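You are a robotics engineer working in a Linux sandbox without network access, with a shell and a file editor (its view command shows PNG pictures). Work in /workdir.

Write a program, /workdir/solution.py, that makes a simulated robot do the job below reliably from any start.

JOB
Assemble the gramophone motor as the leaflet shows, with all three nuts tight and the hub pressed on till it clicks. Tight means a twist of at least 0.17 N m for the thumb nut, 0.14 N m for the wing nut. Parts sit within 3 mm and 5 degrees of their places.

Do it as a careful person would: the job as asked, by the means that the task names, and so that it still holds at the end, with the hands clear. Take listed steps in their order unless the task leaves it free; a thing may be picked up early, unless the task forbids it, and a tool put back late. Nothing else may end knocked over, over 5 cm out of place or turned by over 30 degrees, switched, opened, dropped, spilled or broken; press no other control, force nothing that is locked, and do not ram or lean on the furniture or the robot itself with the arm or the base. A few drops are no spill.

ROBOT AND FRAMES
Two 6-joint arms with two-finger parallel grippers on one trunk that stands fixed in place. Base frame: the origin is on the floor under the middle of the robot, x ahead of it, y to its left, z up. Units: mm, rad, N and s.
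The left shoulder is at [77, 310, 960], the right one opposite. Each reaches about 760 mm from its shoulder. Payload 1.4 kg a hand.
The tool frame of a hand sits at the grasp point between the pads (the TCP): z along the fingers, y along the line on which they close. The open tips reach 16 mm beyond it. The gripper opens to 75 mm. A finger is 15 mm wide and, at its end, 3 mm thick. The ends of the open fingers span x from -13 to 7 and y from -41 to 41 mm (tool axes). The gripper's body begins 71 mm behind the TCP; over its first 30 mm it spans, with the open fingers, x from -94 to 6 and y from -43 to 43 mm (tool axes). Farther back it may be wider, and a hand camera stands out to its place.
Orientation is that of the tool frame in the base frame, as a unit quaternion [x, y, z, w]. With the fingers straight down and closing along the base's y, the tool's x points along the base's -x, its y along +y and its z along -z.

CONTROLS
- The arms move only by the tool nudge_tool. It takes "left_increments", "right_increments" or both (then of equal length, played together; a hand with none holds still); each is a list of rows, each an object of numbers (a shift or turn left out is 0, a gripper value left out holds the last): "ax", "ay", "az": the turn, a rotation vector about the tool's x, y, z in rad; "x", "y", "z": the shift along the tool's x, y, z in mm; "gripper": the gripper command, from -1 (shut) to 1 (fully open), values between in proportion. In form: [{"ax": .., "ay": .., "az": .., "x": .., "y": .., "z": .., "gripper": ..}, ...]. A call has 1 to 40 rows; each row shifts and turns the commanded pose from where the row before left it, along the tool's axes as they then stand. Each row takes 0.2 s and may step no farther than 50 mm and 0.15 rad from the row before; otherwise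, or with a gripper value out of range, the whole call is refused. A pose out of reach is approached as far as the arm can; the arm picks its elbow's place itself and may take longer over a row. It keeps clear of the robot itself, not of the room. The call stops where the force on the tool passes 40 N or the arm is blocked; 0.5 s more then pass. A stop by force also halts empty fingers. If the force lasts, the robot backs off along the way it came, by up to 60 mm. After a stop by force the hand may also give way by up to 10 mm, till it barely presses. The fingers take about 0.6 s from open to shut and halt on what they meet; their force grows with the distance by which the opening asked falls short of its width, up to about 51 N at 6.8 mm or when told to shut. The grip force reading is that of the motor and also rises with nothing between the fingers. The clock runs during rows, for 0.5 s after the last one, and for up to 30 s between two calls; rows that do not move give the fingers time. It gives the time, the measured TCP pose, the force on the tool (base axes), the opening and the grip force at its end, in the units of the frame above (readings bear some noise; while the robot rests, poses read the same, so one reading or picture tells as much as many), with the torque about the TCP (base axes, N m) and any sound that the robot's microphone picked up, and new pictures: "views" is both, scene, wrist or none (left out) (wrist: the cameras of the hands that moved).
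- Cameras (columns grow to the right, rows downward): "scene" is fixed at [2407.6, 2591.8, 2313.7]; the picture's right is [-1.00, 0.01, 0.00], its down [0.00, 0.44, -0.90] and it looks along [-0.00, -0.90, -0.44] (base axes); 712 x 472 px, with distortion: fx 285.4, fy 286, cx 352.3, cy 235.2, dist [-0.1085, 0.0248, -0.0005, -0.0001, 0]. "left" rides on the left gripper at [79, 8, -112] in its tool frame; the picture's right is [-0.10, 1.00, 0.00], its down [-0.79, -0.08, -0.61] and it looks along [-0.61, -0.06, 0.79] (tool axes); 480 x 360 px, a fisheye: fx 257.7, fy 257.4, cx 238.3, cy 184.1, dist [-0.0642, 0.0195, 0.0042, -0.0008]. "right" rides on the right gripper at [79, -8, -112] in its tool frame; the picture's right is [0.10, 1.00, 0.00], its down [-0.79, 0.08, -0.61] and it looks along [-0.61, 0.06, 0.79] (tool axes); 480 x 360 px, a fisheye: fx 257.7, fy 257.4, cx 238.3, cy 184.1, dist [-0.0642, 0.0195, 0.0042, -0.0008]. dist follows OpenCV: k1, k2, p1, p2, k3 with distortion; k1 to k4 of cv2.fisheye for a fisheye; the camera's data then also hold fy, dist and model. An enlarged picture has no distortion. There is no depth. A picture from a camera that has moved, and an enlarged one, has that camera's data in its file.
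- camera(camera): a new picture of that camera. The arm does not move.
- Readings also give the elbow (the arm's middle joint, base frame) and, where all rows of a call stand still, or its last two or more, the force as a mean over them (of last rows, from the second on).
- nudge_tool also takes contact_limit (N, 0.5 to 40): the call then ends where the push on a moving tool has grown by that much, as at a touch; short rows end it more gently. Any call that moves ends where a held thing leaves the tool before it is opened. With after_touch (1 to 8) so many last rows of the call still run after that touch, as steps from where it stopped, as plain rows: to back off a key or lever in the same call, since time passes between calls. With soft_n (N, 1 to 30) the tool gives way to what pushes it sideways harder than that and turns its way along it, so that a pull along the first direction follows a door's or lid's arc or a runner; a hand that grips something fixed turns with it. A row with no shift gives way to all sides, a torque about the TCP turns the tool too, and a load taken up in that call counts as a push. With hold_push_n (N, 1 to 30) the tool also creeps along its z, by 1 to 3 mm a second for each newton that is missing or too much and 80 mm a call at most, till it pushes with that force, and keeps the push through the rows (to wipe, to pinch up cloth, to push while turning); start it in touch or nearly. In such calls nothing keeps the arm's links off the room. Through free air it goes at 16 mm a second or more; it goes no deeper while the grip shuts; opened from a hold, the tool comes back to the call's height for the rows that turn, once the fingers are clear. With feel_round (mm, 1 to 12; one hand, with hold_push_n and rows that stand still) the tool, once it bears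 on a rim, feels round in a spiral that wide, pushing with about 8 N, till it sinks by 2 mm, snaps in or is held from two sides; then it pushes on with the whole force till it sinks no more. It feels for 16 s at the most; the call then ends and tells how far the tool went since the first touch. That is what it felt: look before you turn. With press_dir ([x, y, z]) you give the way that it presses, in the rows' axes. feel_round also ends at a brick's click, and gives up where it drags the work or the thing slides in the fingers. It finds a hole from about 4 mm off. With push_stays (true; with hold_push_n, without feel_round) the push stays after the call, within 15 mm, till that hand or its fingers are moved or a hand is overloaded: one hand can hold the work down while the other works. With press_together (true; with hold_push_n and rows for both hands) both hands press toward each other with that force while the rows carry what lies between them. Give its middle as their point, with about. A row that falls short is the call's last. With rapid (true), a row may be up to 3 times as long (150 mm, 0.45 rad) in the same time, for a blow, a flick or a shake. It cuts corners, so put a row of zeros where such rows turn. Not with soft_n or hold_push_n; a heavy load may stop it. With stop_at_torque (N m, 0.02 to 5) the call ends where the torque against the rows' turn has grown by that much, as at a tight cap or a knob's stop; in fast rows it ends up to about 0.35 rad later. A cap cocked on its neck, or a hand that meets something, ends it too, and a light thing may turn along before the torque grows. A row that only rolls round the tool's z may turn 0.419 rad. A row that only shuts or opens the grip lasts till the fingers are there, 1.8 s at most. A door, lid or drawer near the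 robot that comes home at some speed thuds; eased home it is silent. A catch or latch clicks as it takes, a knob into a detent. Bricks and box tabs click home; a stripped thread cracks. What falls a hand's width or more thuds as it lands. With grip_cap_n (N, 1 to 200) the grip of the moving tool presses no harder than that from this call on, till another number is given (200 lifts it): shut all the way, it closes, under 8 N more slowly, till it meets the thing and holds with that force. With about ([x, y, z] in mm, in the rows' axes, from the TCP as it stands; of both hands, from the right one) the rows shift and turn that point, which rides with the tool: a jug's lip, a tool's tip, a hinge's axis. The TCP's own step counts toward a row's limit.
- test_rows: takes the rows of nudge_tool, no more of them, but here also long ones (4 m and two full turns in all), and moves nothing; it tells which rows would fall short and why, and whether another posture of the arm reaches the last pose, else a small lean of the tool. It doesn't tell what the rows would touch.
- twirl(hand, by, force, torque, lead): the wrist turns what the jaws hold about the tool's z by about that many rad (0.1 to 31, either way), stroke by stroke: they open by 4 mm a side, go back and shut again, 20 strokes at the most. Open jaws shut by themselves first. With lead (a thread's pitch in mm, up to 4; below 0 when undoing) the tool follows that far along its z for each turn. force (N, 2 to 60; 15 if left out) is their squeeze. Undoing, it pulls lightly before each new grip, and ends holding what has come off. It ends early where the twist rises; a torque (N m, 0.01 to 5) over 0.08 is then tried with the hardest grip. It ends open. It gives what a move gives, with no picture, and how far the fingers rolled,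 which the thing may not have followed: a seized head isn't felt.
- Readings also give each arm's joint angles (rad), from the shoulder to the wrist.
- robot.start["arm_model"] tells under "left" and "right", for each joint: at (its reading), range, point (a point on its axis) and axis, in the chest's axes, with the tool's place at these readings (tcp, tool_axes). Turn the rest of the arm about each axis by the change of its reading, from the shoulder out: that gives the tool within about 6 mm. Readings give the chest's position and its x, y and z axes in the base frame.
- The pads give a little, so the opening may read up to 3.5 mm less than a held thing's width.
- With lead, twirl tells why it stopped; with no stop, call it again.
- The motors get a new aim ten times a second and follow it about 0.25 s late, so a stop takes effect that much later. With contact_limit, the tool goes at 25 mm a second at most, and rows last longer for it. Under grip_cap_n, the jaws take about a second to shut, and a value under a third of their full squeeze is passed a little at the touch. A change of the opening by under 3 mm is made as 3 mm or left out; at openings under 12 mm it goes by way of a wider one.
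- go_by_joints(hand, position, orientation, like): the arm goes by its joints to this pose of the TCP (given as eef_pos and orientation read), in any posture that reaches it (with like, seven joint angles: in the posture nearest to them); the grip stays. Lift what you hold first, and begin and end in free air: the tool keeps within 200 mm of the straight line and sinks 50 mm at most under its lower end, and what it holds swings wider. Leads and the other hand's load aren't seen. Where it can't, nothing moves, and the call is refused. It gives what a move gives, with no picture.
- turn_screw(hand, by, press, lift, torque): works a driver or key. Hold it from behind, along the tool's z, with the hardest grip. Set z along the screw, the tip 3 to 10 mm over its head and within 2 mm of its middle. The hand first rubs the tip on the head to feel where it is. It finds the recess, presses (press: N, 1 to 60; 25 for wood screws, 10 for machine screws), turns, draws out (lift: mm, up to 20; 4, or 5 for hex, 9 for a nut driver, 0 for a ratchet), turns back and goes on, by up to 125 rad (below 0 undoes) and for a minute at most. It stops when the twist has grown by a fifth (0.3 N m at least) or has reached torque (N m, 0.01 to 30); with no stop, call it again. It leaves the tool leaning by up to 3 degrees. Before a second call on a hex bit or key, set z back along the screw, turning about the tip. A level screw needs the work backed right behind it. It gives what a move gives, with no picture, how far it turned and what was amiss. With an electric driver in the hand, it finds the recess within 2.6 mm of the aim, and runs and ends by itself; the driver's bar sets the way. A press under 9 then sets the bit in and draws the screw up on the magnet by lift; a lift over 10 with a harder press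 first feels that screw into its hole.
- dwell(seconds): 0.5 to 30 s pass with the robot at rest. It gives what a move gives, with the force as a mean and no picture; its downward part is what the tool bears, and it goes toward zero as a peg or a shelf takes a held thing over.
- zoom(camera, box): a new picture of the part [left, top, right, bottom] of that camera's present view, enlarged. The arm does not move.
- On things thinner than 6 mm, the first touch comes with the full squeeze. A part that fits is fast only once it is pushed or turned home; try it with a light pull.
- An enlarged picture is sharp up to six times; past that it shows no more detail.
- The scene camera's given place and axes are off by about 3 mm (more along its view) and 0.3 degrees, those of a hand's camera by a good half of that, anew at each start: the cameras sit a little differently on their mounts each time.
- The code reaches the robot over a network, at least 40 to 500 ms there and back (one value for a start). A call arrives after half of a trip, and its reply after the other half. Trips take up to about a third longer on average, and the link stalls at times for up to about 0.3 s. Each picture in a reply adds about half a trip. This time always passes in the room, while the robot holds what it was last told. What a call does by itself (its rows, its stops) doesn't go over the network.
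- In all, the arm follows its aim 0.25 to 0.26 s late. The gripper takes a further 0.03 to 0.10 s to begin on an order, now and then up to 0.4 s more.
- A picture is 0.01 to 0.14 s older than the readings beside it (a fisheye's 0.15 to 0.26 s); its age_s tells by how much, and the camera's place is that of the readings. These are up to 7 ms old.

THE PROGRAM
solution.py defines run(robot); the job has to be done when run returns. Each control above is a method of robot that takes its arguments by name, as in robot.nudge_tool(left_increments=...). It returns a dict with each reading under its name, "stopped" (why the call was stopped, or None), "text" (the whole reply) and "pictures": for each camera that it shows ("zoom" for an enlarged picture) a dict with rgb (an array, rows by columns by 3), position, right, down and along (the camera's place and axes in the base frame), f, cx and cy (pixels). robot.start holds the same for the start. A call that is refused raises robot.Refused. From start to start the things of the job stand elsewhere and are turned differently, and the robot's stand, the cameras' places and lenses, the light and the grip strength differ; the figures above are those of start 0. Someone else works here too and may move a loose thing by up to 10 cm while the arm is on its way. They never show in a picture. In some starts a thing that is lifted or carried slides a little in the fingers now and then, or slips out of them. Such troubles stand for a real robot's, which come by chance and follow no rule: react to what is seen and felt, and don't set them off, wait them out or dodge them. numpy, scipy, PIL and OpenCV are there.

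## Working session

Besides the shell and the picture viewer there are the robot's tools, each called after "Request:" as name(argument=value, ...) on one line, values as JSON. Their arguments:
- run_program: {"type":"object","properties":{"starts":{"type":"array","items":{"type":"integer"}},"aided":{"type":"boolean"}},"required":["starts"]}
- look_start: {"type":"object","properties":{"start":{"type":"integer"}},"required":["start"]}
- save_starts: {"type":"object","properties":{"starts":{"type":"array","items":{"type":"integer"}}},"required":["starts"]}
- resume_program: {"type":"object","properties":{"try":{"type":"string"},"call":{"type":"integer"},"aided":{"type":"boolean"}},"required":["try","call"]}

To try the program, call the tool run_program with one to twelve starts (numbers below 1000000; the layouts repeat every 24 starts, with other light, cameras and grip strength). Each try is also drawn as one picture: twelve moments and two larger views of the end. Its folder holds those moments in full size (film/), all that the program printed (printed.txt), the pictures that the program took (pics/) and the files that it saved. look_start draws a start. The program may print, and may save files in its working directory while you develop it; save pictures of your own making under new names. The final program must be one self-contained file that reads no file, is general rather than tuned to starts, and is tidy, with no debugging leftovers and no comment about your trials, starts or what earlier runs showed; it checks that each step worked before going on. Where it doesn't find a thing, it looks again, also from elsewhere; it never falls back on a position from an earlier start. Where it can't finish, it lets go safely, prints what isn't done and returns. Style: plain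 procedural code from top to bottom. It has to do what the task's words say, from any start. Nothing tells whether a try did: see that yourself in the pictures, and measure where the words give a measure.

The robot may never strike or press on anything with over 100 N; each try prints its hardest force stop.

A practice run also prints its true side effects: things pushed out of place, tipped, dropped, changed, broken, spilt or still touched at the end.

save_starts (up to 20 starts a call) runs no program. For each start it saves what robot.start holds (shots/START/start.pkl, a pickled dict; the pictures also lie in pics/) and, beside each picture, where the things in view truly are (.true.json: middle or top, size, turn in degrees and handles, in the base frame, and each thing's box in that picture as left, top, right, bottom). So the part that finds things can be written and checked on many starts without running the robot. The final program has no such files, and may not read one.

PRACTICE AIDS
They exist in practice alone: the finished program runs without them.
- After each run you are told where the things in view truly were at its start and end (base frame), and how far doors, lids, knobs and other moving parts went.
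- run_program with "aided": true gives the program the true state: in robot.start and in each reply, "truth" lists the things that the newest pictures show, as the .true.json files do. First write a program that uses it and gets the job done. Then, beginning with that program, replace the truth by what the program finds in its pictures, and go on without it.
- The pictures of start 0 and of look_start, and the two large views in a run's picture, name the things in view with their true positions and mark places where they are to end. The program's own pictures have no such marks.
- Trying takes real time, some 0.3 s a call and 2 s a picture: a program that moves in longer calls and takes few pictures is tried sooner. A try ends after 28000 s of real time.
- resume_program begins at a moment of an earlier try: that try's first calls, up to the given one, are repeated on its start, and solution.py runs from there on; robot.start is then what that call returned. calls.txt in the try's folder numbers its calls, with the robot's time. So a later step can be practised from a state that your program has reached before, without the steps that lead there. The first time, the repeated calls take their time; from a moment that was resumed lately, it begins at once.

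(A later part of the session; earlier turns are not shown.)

```bash
cd /workdir && cat src/70_handling.py src/75_fastening.py src/80_job.py
```

```text
# ---------------------------------------------------------------- looking at parts

def blockers_of(name):
    return standing_things([name])


def refit(hand, name, reach, turn=0.0):
    """Looks at a part that lies within reach mm, and so many rad about its axis, of where it was seen.
    Tells whether it is there."""
    thing, blockers = job.things[name], blockers_of(name)
    view = look(hand, middle_of(thing.solid, thing.pose), size_of(thing.solid) + 2 * reach + 15)
    guesses = [thing.pose @ spin(angle) for angle in np.linspace(-turn, turn, 2 * int(turn / 0.06) + 1)]
    guess = sweep(view, thing.solid, guesses, reach, 0.5, blockers)[0]
    spread = (2 + reach / 2, 2 + reach / 2, 1.5, 0.01, 0.01, 0.05 + turn)
    result = fit([view], thing.solid, guess, spread, blockers=blockers, prior=thing.pose)
    if result.score > 0.33:
        thing.pose = nearest_like(thing, result.pose, thing.pose)
    return result.score > 0.33


def refit_held():
    """Measures how the part sits in the fingers. Tells whether it was seen there. A picture tells
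    little about its distance, so it is taken to have stayed in place unless it plainly has not."""
    held, pads = job.held, np.array([0, 0, 10.0])
    thing = job.things[held.name]
    axes = rot([0, np.arctan2(held.pose[0, 2], held.pose[2, 2]), 0])
    m, options = thing.solid, dict(pivot=pads, prior=held.pose, axes=axes)
    view = in_tool_frame(look(held.hand, middle_of(m, tool_pose(held.hand) @ held.pose), size_of(m) + 25))
    free = fit([view], m, held.pose, (3, 0.7, 3, 0.01, 0.1, 0.1), search=2.5, **options)
    if free.score < 0.35:
        tipped = [turned(held.pose, rot([0, angle, 0]), pads) for angle in np.arange(-0.6, 0.61, 0.06)]
        other = best_fit([view], m, sweep(view, m, tipped, 10, 0.6)[:3], (6, 1, 6, 0.02, 0.3, 0.2), **options)
        free = other if other.score > free.score + 0.08 else free
    firm = fit([view], m, free.pose, (0.2, 0.2, 0.2, 0.002, 0.003, 0.1), search=1, **options)
    result = firm if firm.score > free.score - 0.06 else free
    if result.score > 0.25:
        held.pose = nearest_like(thing, result.pose, held.pose)
    return result.score > 0.25


def bed_offset(hand, point, before=None, doubt=1.0):
    """Where the bed truly lies in the frame that the readings give, as seen around a point.
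    before is what a picture from nearly the same place has shown, doubt how many mm that may be off."""
    view, bed = look(hand, point * [0.8, 0.7, 0.6], 220), assembly()
    hiding = standing_things([name for name, thing in job.things.items() if thing.fixed] + ['board'])
    if job.held is not None:
        hiding.append((swollen(job.things[job.held.name].solid, 1.5), view.tool @ job.held.pose))
    if before is not None:
        result = fit([view], bed, before, doubt * np.array([1, 1, 0.7, 0.003, 0.003, 0.006]), pivot=point, blockers=hiding)
        return result.pose if result.score > 0.3 else before
    options = dict(pivot=point, blockers=hiding, search=2.5, prior=np.eye(4))
    guesses = [np.eye(4), sweep(view, bed, [twist(np.r_[0, 0, 0, 0, 0, yaw], point) for yaw in (-0.015, 0, 0.015)], 14, 0.8, hiding)[0]]
    spread = (4, 4, 3, 0.01, 0.01, 0.012)
    result = thorough_fit([view], bed, best_fit([view], bed, guesses, spread, **options).pose, spread, [(0, 4, 0), (4, 0, 0)], **options)
    return result.pose if result.score > 0.3 else np.eye(4)


def over_post(thing, T):
    return np.linalg.norm((T - thing.seat)[:2, 3]) < 8 and T[2, 2] > 0.95


def is_raised(name):
    """Tells whether the part is on its stand or on its post."""
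    return stand_of(name) is not None or over_post(job.things[name], job.things[name].pose)


def upright_on_seat(thing):
    """The part's seat, turned as the part is if that may be any way."""
    return thing.seat if len(thing.likes) == 1 else pose(p=thing.seat[:3, 3]) @ spin(heading(thing.pose))


def still_there(hand, name):
    """Looks at a part from above. Tells whether it lies about as was thought; if not, finds how it lies."""
    thing, before = job.things[name], job.things[name].pose
    middle = middle_of(thing.solid, before)
    if is_raised(name):
        seen = refit(hand, name, 16)
    else:
        result = identify(hand, [name], middle)
        seen = result is not None and (result.merit > LIKELY or alike(thing, result.pose, before, 10, 10 * DEG))
        thing.pose = nearest_like(thing, result.pose, before) if seen else before
    if not seen:
        find_again(name, middle)
    return seen and alike(thing, thing.pose, before, 18, 9 * DEG)


def height_on_post(hand, name):
    """Measures how a part sits on its post. Gives how far it is over its seat, or None if it is not there."""
    thing = job.things[name]
    seat = thing.pose = upright_on_seat(thing)
    place, blockers = bed_offset(hand, seat[:3, 3] + thing.rise * UP) @ seat, blockers_of(name)
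    view = look(hand, middle_of(thing.solid, place), size_of(thing.solid) + 30)
    spread = (0.5, 0.5, 1, 0.005, 0.005, 0.003 + 0.1 * (size_of(thing.solid) < 60))
    results = [fit([view], thing.solid, shift(0, 0, lift) @ place, spread, blockers=blockers, search=1.2)
               for lift in np.arange(0, min(thing.rise, 24), 2.0)]
    best = max(results, key=lambda result: result.score - 0.03 * (result is not results[0]))
    thing.pose = seat @ inv(place) @ best.pose
    return thing.pose[2, 3] - seat[2, 3] if best.score > 0.25 else None


# ---------------------------------------------------------------- taking and putting

def close_on(name, move):
    """Brings the open fingers round the part and shuts them. Tells whether they hold it."""
    thing, hand = job.things[name], move.hand
    for _ in range(4):
        steer(hand, thing.pose @ move.grip, gain=0.8)
        if (abs(miss_of(hand, thing.pose @ move.grip)[:3]) < (1.5, 1.5, max(1, move.bite / 5))).all():
            break
    set_gap(hand, 0)
    if not -min(5, move.width / 2) < gap_of(hand) - move.width < 3:
        return False
    within = inv(tool_pose(hand)) @ thing.pose
    closing = (thing.pose[:3, :3].T @ (thing.pose @ move.grip)[:3, 1])
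    within = turned(within, turn_onto(within[:3, :3] @ closing, (0, 1, 0)), apply(within, move.centre))
    job.held = SimpleNamespace(hand=hand, name=name, width=move.width, gap=gap_of(hand),
                               pose=shift(0, -apply(within, move.centre)[1], 0) @ within)
    thing.pose = None
    return True


def take(name, move):
    """Grips the part and lifts it. Tells whether that worked."""
    thing, hand, gap = job.things[name], move.hand, move.width + 14
    thing.pose = move.start
    travel(hand, thing.pose @ move.grip @ shift(0, 0, -48), gap=min(gap + 6, FULL_GAP))
    if not still_there(hand, name):
        return False
    approach = (30, 5 if gap < FULL_GAP else move.bite + 6)
    glide(hand, [thing.pose @ move.grip @ shift(0, 0, -back) for back in approach], stride=14, gap=gap)
    if not (refit(hand, name, 4) and close_on(name, move)):
        thing.failures.append(thing.pose @ move.grip)
        open_and_leave(hand, gap)
        return False
    if stand_of(name):
        del job.things[stand_of(name)].load[name]
    glide(hand, [tool_pose(hand), shift(0, 0, 45) @ tool_pose(hand)], stride=9)
    return True


def height_over(hand, goal):
    return -miss_of(hand, goal)[2]


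def slack_of(hand):
    """How far the command lies under the one that would just hold the tool where it is."""
    return (aim_for(hand, tool_pose(hand)) - job.aims[hand])[2, 3]


def touch_down(goal, rise, depth):
    """Lowers the held part squarely till it is depth mm on its post or bears on something. Tells if it went on."""
    hand = job.held.hand
    for _ in range(6):
        steer(hand, level_with(hand, goal), drop=np.clip(height_over(hand, goal) - rise - 2.5, 0.3, 6))
        if slack_of(hand) > 14:
            return False
        if np.linalg.norm(miss_of(hand, goal)[:2]) < 0.7 and height_over(hand, goal) < rise + 5:
            break
    steer(hand, level_with(hand, goal), drop=np.clip(height_over(hand, goal) - rise + depth, 3, 12), push=1.5, stride=3)
    if rise - depth < height_over(hand, goal) < rise - 1.2:
        steer(hand, tool_pose(hand), push=1.5, stride=3)
    return height_over(hand, goal) < rise - depth


def thread_on(seat, bed):
    """Brings the held part onto its post. Gives the tool's pose for the seat, or None if it did not go on.
    Where a small part bears on the tip, both are equally far from the camera, so a picture shows the miss."""
    held, hand, thing = job.held, job.held.hand, job.things[job.held.name]
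    tip, small = seat[:3, 3] + thing.rise * UP, size_of(thing.solid) < 150
    doubt, depth = 1.0 if small else 0.3, np.clip((thing.rise - thing.thread) / 3, 3, 7)
    above = shift(0, 0, thing.rise + 9) @ bed @ seat @ inv(held.pose)
    if np.linalg.norm(miss_of(hand, above)[:2]) > 3 and height_over(hand, above) > 7:
        steer(hand, level_with(hand, above), gain=0.8)
    steer(hand, above, gain=0.8)
    bed = bed_offset(hand, tip, bed, doubt)
    place, gain = bed @ seat, 1.0
    ray = unit(tip - apply(tool_pose(hand), mount_of(hand)[:3, 3]))
    ahead = unit(ray * [1, 1, 0])
    for along, across in ((0, 0), (0, 0), (1.3, 0), (-1.3, 0), (0, 0), (0, 1.3), (0, -1.3), (2.6, 0), (-2.6, 0)):
        offset = along * ahead + across * np.cross(UP, ahead)
        goal = pose(p=offset) @ place @ inv(held.pose)
        if touch_down(goal, thing.rise, depth):
            return goal
        refit_held()
        T = tool_pose(hand) @ held.pose
        miss = untwist(shift(0, 0, thing.rise) @ bed_offset(hand, tip, bed, doubt) @ seat @ inv(T), T[:3, 3])
        if miss[2] > -8:
            miss[:3] += offset - small * np.clip(miss[2] / ray[2], -5, 5) * ray
            height = small * np.clip(T[2, 3] - place[2, 3] - thing.rise + 0.5, -2, 3)
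            place = twist(np.r_[gain * np.clip(miss[:2], -4, 4), height, 0, 0, gain * miss[5]], place[:3, 3]) @ place
            gain = 0.6
        glide(hand, [tool_pose(hand), shift(0, 0, 12 + 5 * (not small)) @ tool_pose(hand)], stride=5)
    return None


def wiggle(hand, point, turn):
    """Rocks the hand a little about a point, and turns it to and fro about the upright there."""
    A, pivot = job.aims[hand], apply(job.read_poses[hand] @ inv(tool_pose(hand)), point)
    phases = np.arange(1, 9) * np.pi / 4
    send(hand, [twist(np.r_[0, 0, 0, 0.012 * out[:2], turn * out[1]], pivot) @ A for out in spokes(phases)] + [A])


def lower(goal):
    """Lowers the held part along its post till it bears. Tells how far it is then above the goal."""
    hand = job.held.hand
    if height_over(hand, goal) > 1.5:
        glide(hand, [level_with(hand, goal), goal], stride=6, push=1.5)
    for push in (3, 5, 7):
        if height_over(hand, goal) < 2:
            break
        send(hand, steps_between(job.aims[hand], aim_for(hand, goal, push), 4))
        if height_over(hand, goal) > 2:
            wiggle(hand, apply(tool_pose(hand), job.held.pose[:3, 3]), 0.1 if is_round(job.things[job.held.name]) else 0.01)
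    return height_over(hand, goal)


def put(name, seat):
    """Threads the held part onto its post and lowers it till it bears. Tells whether it may be let go."""
    thing, held, hand = job.things[name], job.held, job.held.hand
    aside = -55 if name == 'bridge' else 0
    hand_there = apply(seat @ inv(held.pose), hand_points(gap_of(hand)))
    over = max(thing.rise + 14, 6 - clearance(relief(standing_things(), 8), hand_there))
    travel(hand, shift(aside, 0, over) @ seat @ inv(held.pose))
    refit_held()
    bed = bed_offset(hand, seat[:3, 3] + thing.rise * UP)
    if aside:
        glide(hand, [shift(0, 0, over) @ bed @ seat @ inv(held.pose)], stride=12)
    goal = thread_on(seat, bed)
    if goal is None:
        return False
    if lower(shift(0, 0, thing.thread) @ goal) < max(3.5, thing.rise - thing.thread - 15):
        return True
    glide(hand, [tool_pose(hand), shift(0, 0, over) @ goal], stride=6)
    return False


def set_down(T):
    """Lowers the held part to the board, about as the pose T says."""
    held, hand = job.held, job.held.hand
    travel(hand, shift(0, 0, 35) @ T @ inv(held.pose))
    refit_held()
    goal = T @ inv(held.pose)
    goal = shift(0, 0, BOARD_TOP - apply(goal, carried_points(hand))[:, 2].min()) @ goal
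    steer(hand, shift(0, 0, 5) @ goal, gain=1, stride=8)
    steer(hand, level_with(hand, goal), drop=4 + height_over(hand, goal), stride=3)


def open_and_leave(hand, gap):
    """Eases the hand, sets the fingers and draws them back along their length."""
    glide(hand, [tool_pose(hand)], stride=15)
    set_gap(hand, gap)
    glide(hand, [tool_pose(hand) @ shift(0, 0, -48)], stride=10)


def let_go(T):
    """Opens the fingers just enough, and lifts the hand off the part, which is left at T."""
    held, job.held = job.held, None
    job.things[held.name].pose = T
    open_and_leave(held.hand, held.width + 9)


def drag(name):
    """Draws a part that no grip reaches to a better place, under the shut fingertips."""
    thing = job.things[name]
    planned = thing.pose = on_floor(name, thing.pose)
    plan = plan_drag(name)
    if plan is None:
        raise Stuck(f'the {name} lies where no grip reaches it')
    travel(plan.hand, plan.tool @ shift(0, 0, -45), gap=0)
    if still_there(plan.hand, name):
        start = pose(p=middle_of(thing.solid, thing.pose) - middle_of(thing.solid, planned)) @ plan.tool
        glide(plan.hand, [shift(0, 0, 10) @ start, start], stride=6, push=2.5)
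        send(plan.hand, steps_between(job.aims[plan.hand], aim_for(plan.hand, pose(p=plan.way) @ start, 2.5), 4))
        thing.pose = pose(p=plan.way) @ thing.pose
        glide(plan.hand, [tool_pose(plan.hand), shift(0, 0, 40) @ tool_pose(plan.hand)], stride=10)


def lay_aside():
    """Sets the held part down as it is, on a free spot of the board."""
    held, thing = job.held, job.things[job.held.name]
    spot = np.r_[free_spots(size_of(thing.solid) / 2, reliefs(held.name)[0])[1 if held.hand == 'left' else 2], 0]
    T = tool_pose(held.hand) @ held.pose
    T = pose(rot((bearing(held.hand, spot) - bearing(held.hand, T[:3, 3])) * UP) @ T[:3, :3], spot)
    T = lowered(thing.solid, T, BOARD_TOP)
    set_down(T)
    let_go(T)




# ---------------------------------------------------------------- nuts and hub

TIPS_OVER_SEAT = {'left thumb nut': 5.5, 'right thumb nut': 5.5, 'wing nut': 9.0}


def plan_turning(name):
    """The hand that swings round a nut most freely, the tool's pose in the middle of the swing, and
    how far that reaches to either side."""
    tips, plans = job.things[name].seat[:3, 3] + TIPS_OVER_SEAT[name] * UP, []
    for hand in HANDS:
        for lean in np.array([12, 15, 20, 25]) * DEG:
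            middle = pose(downward(bearing(hand, tips), lean), tips) @ shift(-2, 0, -TIP)
            for reach in np.array([104, 97, 90]) * DEG:
                poses = [turned(middle, rot(angle * UP), tips) for angle in np.linspace(-reach, reach, 9)]
                room = min(room_in_joints(joints_for(hand, T)) for T in poses)
                plans.append(SimpleNamespace(worth=min(room, 0.1) + (reach - lean) / 10, hand=hand,
                                             middle=middle, axis=tips, reach=reach, angle=0.0))
    return max(plans, key=lambda plan: plan.worth)


def swing(plan, end, step, gap, **options):
    """Sets the fingers, then turns the hand about the nut's axis to an angle. Tells whether it stopped early."""
    angles = np.linspace(plan.angle, end, int(abs(end - plan.angle) / step) + 2)[1:]
    aims = [aim_for(plan.hand, plan.bed @ turned(plan.middle, rot(angle * UP), plan.axis)) for angle in angles]
    stopped = send(plan.hand, [job.aims[plan.hand]] + aims, gap, rapid=step > 0.15, **options)
    plan.angle = wrap(heading(tool_pose(plan.hand)) - heading(plan.bed @ plan.middle))
    return bool(stopped)


def facing_wings(plan, name):
    """Measures how far the wing nut has come. Gives the highest angle of the swing at which the
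    fingers face the tips of its wings."""
    thing, highest = job.things[name], plan.reach + 6 * DEG
    before = thing.pose
    if refit(plan.hand, name, 2, turn=0.4):
        thing.pose = pose(p=np.r_[before[:2, 3], thing.pose[2, 3]]) @ spin(heading(thing.pose))
    return min(plan.reach, highest - (highest - heading(thing.pose) + heading(plan.bed @ plan.middle)) % np.pi)


def screw_down(name):
    """Runs a nut down its thread stroke by stroke, and tightens it where it meets its seat.
    Gives the hand that did it."""
    thing, plan = job.things[name], plan_turning(name)
    hand, width = plan.hand, thing.grips[0].width
    wide, light = (width + 9, width - 3.2) if is_round(thing) else (width + 14, width - 2.2)
    travel(hand, shift(0, 0, 35) @ plan.middle, gap=wide)
    plan.bed = bed_offset(hand, plan.axis)
    thing.pose = plan.bed @ thing.pose
    glide(hand, [shift(0, 0, 20) @ plan.bed @ plan.middle, plan.bed @ plan.middle], stride=8)
    plan.bed = pose(p=0.7 * np.clip(miss_of(hand, plan.bed @ plan.middle)[:3], -2, 2) * UP) @ plan.bed
    met_seat = tight = False
    for _ in range(36):
        start = (0.6 if met_seat else plan.reach) if is_round(thing) else facing_wings(plan, name)
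        swing(plan, start, 0.38, wide)
        start = plan.angle
        if met_seat:
            tight, met_seat = swing(plan, max(start - 1.2, -plan.reach), 0.06, 0, stop_at_torque=thing.tight), False
        else:
            met_seat = swing(plan, -plan.reach, 0.38, light, stop_at_torque=0.1)
        thing.pose = thing.pose @ spin(plan.angle - start)
        if tight:
            break
    open_and_leave(hand, wide)
    if not tight:
        raise Stuck(f'the {name} does not come tight')
    return hand


def press_home():
    """Presses the held part down, harder and harder, till it is heard to click."""
    hand = job.held.hand
    T = tool_pose(hand)
    for push in (8, 13, 18, 23, 27, 31, 35):
        if job.clicked or send(hand, steps_between(job.aims[hand], aim_for(hand, T, push), 8)):
            break


# ---------------------------------------------------------------- the job

def begin(robot):
    job.robot, job.held, job.clicked = robot, None, False
    note_reading(robot.start)
    job.aims = dict(job.read_poses)
    job.mounts = {hand: inv(job.aims[hand]) @ camera_pose(robot.start['pictures'][hand]) for hand in HANDS}
    job.lenses = {hand: dict(robot.start['pictures'][hand], rgb=None, mount=job.mounts[hand]) for hand in HANDS}
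    job.parked = {hand: False for hand in HANDS}
    job.first_guess, job.errors, job.sights = shift(-450, 0, -750), np.zeros(54), []
    update_estimate(0)
    parts, stands = make_parts(), make_stands()
    job.parts, job.stands, job.things = list(parts), list(stands), {**parts, **stands}
    for name, m in (('bed', make_bed()), ('board', make_board()), ('unexplored', make_unexplored())):
        job.things[name] = SimpleNamespace(solid=m, pose=np.eye(4), fixed=name == 'bed')


def make_move(name, move):
    """Takes a part to a stop on the way, or onto its post. Tells whether it was left on the post."""
    if not take(name, move):
        return False
    if move.rest is not None:
        set_down(move.goal)
        let_go(move.rest)
        return False
    job.clicked = False
    if not (put(name, move.goal) or put(name, move.goal)):
        lay_aside()
        return False
    if name == 'hub':
        press_home()
    let_go(move.goal)
    return True


def after_slip(name, move):
    """Frees the hand that has lost a part. Tells whether that was over its post; if not, finds it."""
    thing, held, job.held = job.things[name], job.held, None
    T = tool_pose(held.hand) @ held.pose
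    open_and_leave(held.hand, held.width + 9)
    if over_post(thing, T):
        thing.pose = move.goal
    else:
        find_again(name, middle_of(thing.solid, T))
    return over_post(thing, T)


def is_seated(hand, name):
    """Looks at a part that was left on its post, and screws it down if it is a nut."""
    thing = job.things[name]
    height = height_on_post(hand, name)
    if thing.thread and height is not None and height < thing.thread + 3:
        height = height_on_post(screw_down(name), name)
        if height is None or height > 2.5:
            raise Stuck(f'the {name} is tight, but not seen on its seat')
    if height is None:
        find_again(name, thing.seat[:3, 3])
        return False
    if name == 'hub' and not job.clicked:
        return False
    return height < 2.5 and (len(thing.likes) > 1 or abs(wrap(heading(thing.pose) - heading(thing.seat))) < 3.5 * DEG)


def fit_part(name):
    """Brings a part to its seat, move by move."""
    thing = job.things[name]
    for attempt in range(16):
        move = plan_move(name)
        if move is None:
            look_again(name, 0.5 * (-1) ** attempt)
            move = plan_move(name)
        if move is None:
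            drag(name)
            continue
        try:
            on_post = make_move(name, move)
        except Slipped:
            on_post = after_slip(name, move)
        if on_post and is_seated(move.hand, name):
            thing.pose, thing.fixed = upright_on_seat(thing), True
            return
    raise Stuck(f'the {name} could not be brought to its place')


def run(robot):
    begin(robot)
    troubles = Stuck, Slipped, robot.Refused
    try:
        survey()
        for name in job.parts:
            fit_part(name)
        print('The motor is assembled.')
    except troubles as trouble:
        print('Stopped:', trouble)
        print('Not done:', ', '.join(name for name in job.parts if not job.things[name].fixed))
    for last_step in [lay_aside] * (job.held is not None) + [lambda: park('left'), lambda: park('right')]:
        try:
            last_step()
        except troubles as trouble:
            job.held = None
            print('While clearing the hands:', trouble)
```

```bash
cd /workdir && cat src/devhook.py; cat tmp/st.py; cat tmp/ed.py
```

```text
# ======== DEV HOOK ========
import pickle, time, os, sys, traceback
np.set_printoptions(precision=2, suppress=True, linewidth=200)
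DEV = SimpleNamespace(calls=0, moves=[], n=0, t0=time.time(), last=None, pics=[], truth={}, origin=None, view=None, sim=0.0, result=None)
def note_truth(rep):
    tr = rep.get('truth')
    if not tr: return
    tr = tr['things'] if isinstance(tr, dict) else tr
    for t in tr:
        if t['name'] == 'motor bed': DEV.origin = np.array([t['centre'][0], t['centre'][1], 752.0])
    DEV.truth_now = tr
TRUE_NAMES = {'barrel': 'spring barrel', 'spindle': 'turntable spindle', 'brake': 'speed brake', 'left pillar': 'pillar', 'right pillar': 'pillar', 'bridge': 'motor bridge',
              'left thumb nut': 'thumb nut', 'right thumb nut': 'thumb nut', 'ratchet': 'ratchet wheel', 'hub': 'turntable hub'}
def true_text(name, T):
    if DEV.origin is None or T is None: return ''
    c = middle_of(job.things[name].solid, T)
    ts = [t for t in DEV.truth_now if t['name'] == TRUE_NAMES.get(name, name)]
    if not ts: return 'TRUE unseen'
    t = min(ts, key=lambda t: np.linalg.norm(t['centre'] - DEV.origin - c))
    return f"TRUE {t['centre'] - DEV.origin} d {(t['centre'] - DEV.origin - c).round(0)} yaw {t['yaw']} tilt {t['tilt']}"
def pose_text(name, T=None):
    T = job.things[name].pose if T is None else T
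    if T is None: return 'None'
    return f"{middle_of(job.things[name].solid, T).round(1)} head {heading(T)/DEG:.0f} tilt {angle_between(T[:3,2],UP)/DEG:.0f} " + true_text(name, T)
class Spy:
    def __init__(s, r): s.r = r; s.start = r.start; s.Refused = r.Refused; DEV.truth_now = []; note_truth(r.start)
    def __getattr__(s, name):
        def f(**k):
            DEV.calls += 1; t = time.time(); rep = getattr(s.r, name)(**k); DEV.last = rep; DEV.sim += time.time() - t; note_truth(rep)
            if name not in ('zoom', 'camera', 'test_rows'):
                DEV.moves.append(dict(call=DEV.calls, name=name, args=k, rep={a: b for a, b in rep.items() if a not in ('pictures', 'truth')}))
                if rep.get('stopped'): say('STOPPED', rep['stopped'])
                if rep.get('heard'): say('HEARD', rep['heard'])
            return rep
        return f
def say(*a):
    print(f"[{DEV.calls} t={job.reading['clock']:.0f} r={time.time()-DEV.t0:.0f}/{DEV.sim:.0f}]", *a, flush=True)
def overlay(view, items, text='', k=2, blockers=(), marks=()):
    k = 1 if view.rgb.shape[1] > 1000 else k
    im = cv2.resize((255 * (view.rgb[:, :, ::-1] / 255.) ** 0.75).astype(np.uint8), None, fx=k, fy=k, interpolation=cv2.INTER_CUBIC)
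    for i, (m, T) in enumerate(items):
        e = outline(view, m, T, [o for j, o in enumerate(items) if j != i] + list(blockers), spacing=4)
        if not len(e): continue
        for p, w in zip(in_picture(view, e, T)[0], matches(view, e, T, 1.3)[2]):
            cv2.circle(im, tuple(np.round(((p + 0.5) * k - 0.5) * 8).astype(int)), 9, (0, 255, 0) if w > 0.3 else (255, 0, 255), -1, cv2.LINE_AA, 3)
    for i, p in enumerate(marks): cv2.circle(im, tuple(np.round(project(view, p) * k).astype(int)), 14, (0, 255, 255), 1, cv2.LINE_AA)
    im = np.ascontiguousarray(im[::-1, ::-1]); DEV.n += 1
    cv2.putText(im, f'{DEV.n} c{DEV.calls} {text}', (5, 32), 0, 1.1, (0, 0, 255), 2)
    cv2.imwrite(f'ov_{DEV.n:03d}.jpg', im, [cv2.IMWRITE_JPEG_QUALITY, 80]); DEV.pics[-1]['ov'] = DEV.n; return DEV.n
def mm_deg(x): return np.asarray(x) * [1, 1, 1, 1 / DEG, 1 / DEG, 1 / DEG]
_note_sight = note_sight
def note_sight(view, f, rounds=1):
    n = overlay(view, [(assembly(), f.pose)], 'bed')
    _note_sight(view, f, rounds)
    h, q, cam, piv, w = job.sights[-1]
    say(f'ov{n} sight {h} score {f.score:.2f} off', mm_deg(untwist(f.pose, f.pivot)).round(1), 'resid', mm_deg(untwist(true_camera(h, q, estimate(h)) @ inv(cam), piv)).round(1))
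_hand_view = hand_view
def hand_view(hand, picture, rgb, f, centre):
    v = DEV.view = _hand_view(hand, picture, rgb, f, centre)
    DEV.pics.append(dict(call=DEV.calls, hand=hand, wide=rgb.shape[1] > 1000, f=f, centre=centre, camera=v.camera, tool=v.tool, joints=v.joints, gap=gap_of(hand),
                         poses={n: (t.pose, t.fixed) for n, t in job.things.items()}, held=job.held and dict(vars(job.held)), truth=DEV.truth_now))
    return v
def checkpoint(tag):
    job.dev_calls, job.dev_origin = DEV.calls, DEV.origin
    pickle.dump({k: v for k, v in vars(job).items() if k not in ('robot', 'reading')}, open(f'state_{DEV.calls:04d}_{tag.replace(" ", "_")}.pkl', 'wb'))
    say('checkpoint', tag); dump()
def restore(robot, blob):
    import base64, zlib
    vars(job).update(pickle.loads(zlib.decompress(base64.b64decode(blob)))); job.robot = robot; DEV.calls = job.dev_calls; DEV.origin = job.dev_origin
    job.reading = robot.start; job.clicked = getattr(job, 'clicked', False)
    fresh = {**make_parts(), **make_stands()}
    for n, t in fresh.items():
        t.pose, t.fixed = job.things[n].pose, job.things[n].fixed
        if hasattr(t, 'load'): t.load = job.things[n].load
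    job.things.update(fresh); job.things['bed'].solid = make_bed()
def dump():
    pickle.dump(dict(moves=DEV.moves, pics=DEV.pics), open('log.pkl', 'wb'))
def slack(h): return (aim_for(h, tool_pose(h)) - job.aims[h])[2, 3]
def F(h): return np.array(job.reading[h+'_ft_force'])
def wrapfn(name, after):
    g = globals()
    if name not in g: return
    f = g[name]
    def w(*a, **k):
        r = f(*a, **k); after(r, *a, **k); return r
    g[name] = w
def _after_steer(r, h, goal, drop=0.0, **k):
    say(f'    steer drop {drop:.1f} miss', mm_deg(miss_of(h, goal)).round(1), f'z {tool_pose(h)[2,3]:.1f} slack {slack(h):.1f} Fz {F(h)[2]}')
wrapfn('steer', _after_steer)
_fit = fit
def fit(views, m, T, *a, **k):
    r = _fit(views, m, T, *a, **k); DEV.fit = (views[0], m, k.get('prior') if k.get('prior') is not None else T, r, k.get('blockers', ())); return r
_tfit = thorough_fit
def thorough_fit(views, m, T, *a, **k):
    r = _tfit(views, m, T, *a, **k); DEV.fit = (views[0], m, k.get('prior') if k.get('prior') is not None else T, r, k.get('blockers', ())); return r
def score_at(v, m, T, bl=()):
    e = outline_in_phase(v, m, T, bl)
    return (matches(v, e, T, 1.3)[2] @ e[:, CREASE]) / (e[:, CREASE].sum() + 10) if len(e) else 0
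def lag_weight(h):
    q = reading_joints(h); th = job.things[job.held.name]; p = middle_of(th.solid, job.held.pose)
    z = np.array([apply(forward(h, q + dq), p)[2] for dq in np.vstack([np.zeros(6), 1e-5 * np.eye(6)])]); g = (z[1:] - z[0]) / 1e-5 / STIFFNESS
    lag = backward(h, job.aims[h]) - q; w = 1 / np.array([3, 8, 8, 8, 4, 4]) ** 2
    return (g * w) @ lag / ((g * w) @ g)
def _after_travel(r, h, goal, *a, **k):
    say('  travel', h, 'miss', mm_deg(miss_of(h, goal)).round(1), 'gap', gap_of(h), f'weight {lag_weight(h):.1f}' if job.held else '')
wrapfn('travel', _after_travel)
def _after_take(r, name, mv):
    say('  took', name, r, 'gap', gap_of(mv.hand), 'grip force', job.reading[mv.hand + '_gripper_force'])
wrapfn('take', _after_take)
def _show(tag):
    def after(res, *a, **k):
        v, m, T, r, bl = DEV.fit; names = [x for x in a if isinstance(x, str)]
        n = overlay(v, [(m, r.pose)], tag + ' ' + ' '.join(names), blockers=bl)
        say(f'  ov{n}', tag, *names, f'score {r.score:.2f}/{r.total:.0f} moved', mm_deg(untwist(r.pose @ inv(T), r.pivot)).round(1), pose_text(names[1]) if tag == 'refit' else '')
    return after
for _n in ('refit', 'bed_offset'): wrapfn(_n, _show(_n))
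_refit_held = refit_held
def refit_held(*a, **k):
    before = job.held.pose; res = _refit_held(*a, **k); m = job.things[job.held.name].solid; v = in_tool_frame(DEV.view)
    n = overlay(v, [(m, job.held.pose)], 'held ' + job.held.name)
    say(f'  ov{n} held', job.held.name, res, f'score {score_at(v, m, job.held.pose):.2f} moved', mm_deg(untwist(job.held.pose @ inv(before), np.array([0, 0, 10.]))).round(1), 'gap', gap_of(job.held.hand), pose_text(job.held.name, DEV.view.tool @ job.held.pose))
    return res
_recognise = recognise
def recognise(*a, **k):
    DEV.result = _recognise(*a, **k); return DEV.result
def _after_identify(res, hand, names, spot, *a, **k):
    r = DEV.result
    n = overlay(DEV.view, [(job.things[r.name].solid, r.pose)] if r else [], f'id {r and r.name} {r and round(r.merit, 2)}')
    say(f'  ov{n} identify', hand, names if len(names) < 3 else len(names), spot, '->', res is not None, f'({r.name} merit {r.merit:.2f} score {r.score:.2f} {pose_text(r.name, r.pose)})' if r else '')
wrapfn('identify', _after_identify)
def _after_spots(res, view, on_plates):
    n = overlay(view, [(t.solid, t.pose) for k, t in job.things.items() if t.pose is not None and k not in ('board', 'unexplored')], 'spots', marks=res[:12])
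    say(f'ov{n} spots', [tuple(map(int, p[:2])) for p in res[:12]])
wrapfn('odd_spots', _after_spots)
def _after_stand(res, name):
    v, m, T, r, bl = DEV.fit
    say(f'ov{overlay(v, [(m, r.pose)], name)} stand', name, res, f'score {r.score:.2f}', pose_text(name))
wrapfn('find_stand', _after_stand)
def _after_height(res, hand, name):
    th = job.things[name]; place = DEV.bed @ th.pose; bl = blockers_of(name)
    say(f'  ov{overlay(DEV.view, [(th.solid, place)], "height " + name, blockers=bl)} HEIGHT', name, res and round(res, 1), f'score {score_at(DEV.view, th.solid, place, bl):.2f}', pose_text(name))
wrapfn('height_on_post', _after_height)
wrapfn('bed_offset', lambda r, *a, **k: setattr(DEV, 'bed', r))
def _after_plan(mv, name):
    if mv is None: return say('PLAN', name, 'NONE', pose_text(name))
    lean = lambda T: round(np.degrees(np.arctan2(-(T @ mv.grip)[2, 0], -(T @ mv.grip)[2, 2])))
    say('PLAN', name, mv.hand, f'cost {mv.cost:.1f} leans', lean(mv.start), lean(mv.goal), 'from', middle_of(job.things[name].solid, mv.start), 'to', 'SEAT' if mv.rest is None else pose_text(name, mv.rest).split('TRUE')[0])
wrapfn('plan_move', _after_plan)
wrapfn('plan_turning', lambda p, name: say('TURN', name, p.hand, f'reach {p.reach/DEG:.0f}'))
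def _after_swing(res, plan, end, step, gap, **k):
    h = plan.hand; goal = plan.bed @ turned(plan.middle, rot(plan.angle * UP), plan.axis)
    say(f'    swing to {end/DEG:.0f} at {plan.angle/DEG:.0f} gap {gap:.1f}/{gap_of(h)} grip {job.reading[h+"_gripper_force"]} stop {res} miss', mm_deg(miss_of(h, goal)).round(1), 'Tz', job.reading[h + '_wrist_torque'][2], 'Fz', F(h)[2])
wrapfn('swing', _after_swing)
wrapfn('wiggle', lambda r, h, *a: say(f'    wiggled z {tool_pose(h)[2,3]:.1f} slack {slack(h):.1f}'))
wrapfn('lower', lambda r, *a: say(f'  lowered, height {r:.1f}'))
wrapfn('touch_down', lambda r, *a: say('  touch_down', r, 'goal', a[0][:3,3]))
wrapfn('press_home', lambda r: say('  pressed', job.clicked, F(job.held.hand)))
wrapfn('after_slip', lambda r, name, mv: say('AFTER SLIP', name, r))
def before(name, fn):
    g = globals()
    if name not in g: return
    f = g[name]
    def w(*a, **k):
        fn(*a, **k); return f(*a, **k)
    g[name] = w
before('find_again', lambda name, point: say('FIND', name, point))
before('drag', lambda name, *a: say('RAKE', name, pose_text(name)))
wrapfn('plan_drag', lambda p, name: say('  drag plan', p and (p.hand, p.way, p.cost, p.tool[:3, 2], p.tool[:3, 0])))
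wrapfn('drag', lambda r, name: say('  dragged', pose_text(name)))
before('lay_aside', lambda *a: say('ASIDE', job.held.name))
wrapfn('survey', lambda r: checkpoint('survey'))
wrapfn('calibrate', lambda r, h: checkpoint('cal_' + h))
wrapfn('fit_part', lambda r, name: checkpoint(name))
_run, _begin, _survey, _fit_part = run, begin, survey, fit_part
def run(robot):
    try:
        _run(Spy(robot))
    except Exception:
        traceback.print_exc(file=sys.stdout)
    finally:
        dump()
def begin(robot):
    restore(robot, STATE) if 'STATE' in globals() else _begin(robot)
def survey():
    if 'unexplored' in job.things: _survey()
def fit_part(name):
    if job.things[name].fixed: return
    try:
        _fit_part(name)
    except Stuck as e:
        if name not in ('pawl', 'ratchet', 'wing nut', 'left thumb nut', 'right thumb nut'): raise
        print('SKIPPED', name, e)
        if job.held is not None: lay_aside()
    if name == globals().get('LAST'): raise Stuck('dev stop')
exec(open('/workdir/tmp/dev.py').read())
def state(run,tag):
    f=glob.glob(f'/workdir/runs/{run}/state_*{tag}.pkl')[0]
    vars(job).update(pickle.load(open(f,'rb')))
    fresh = {**make_parts(), **make_stands()}
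    for n, t in fresh.items():
        t.pose, t.fixed = job.things[n].pose, job.things[n].fixed
        if hasattr(t, 'load'): t.load = job.things[n].load
    job.things.update(fresh)
def lean_of(T): return round(np.degrees(np.arctan2(-T[2,0],-T[2,2])))
def show(n,mv):
    if mv is None: return 'NONE'
    return f'{mv.hand[0]}{mv.cost:.1f}w{mv.width:.0f}({lean_of(mv.start@mv.grip)},{lean_of(mv.goal@mv.grip)})'+('S' if mv.rest is not None else '')
def sub(p,a,b):
    p='/workdir/src/'+p; s=open(p).read(); assert s.count(a)==1,(p,s.count(a),a); open(p,'w').write(s.replace(a,b))
def subfn(p,name,new):
    import re
    p='/workdir/src/'+p; s=open(p).read()
    m=re.search(r'^def '+name+r'\(.*?(?=\n\n\n|\n*\Z)',s,re.S|re.M); assert m,name
    open(p,'w').write(s[:m.start()]+new.strip('\n')+s[m.end():])
```

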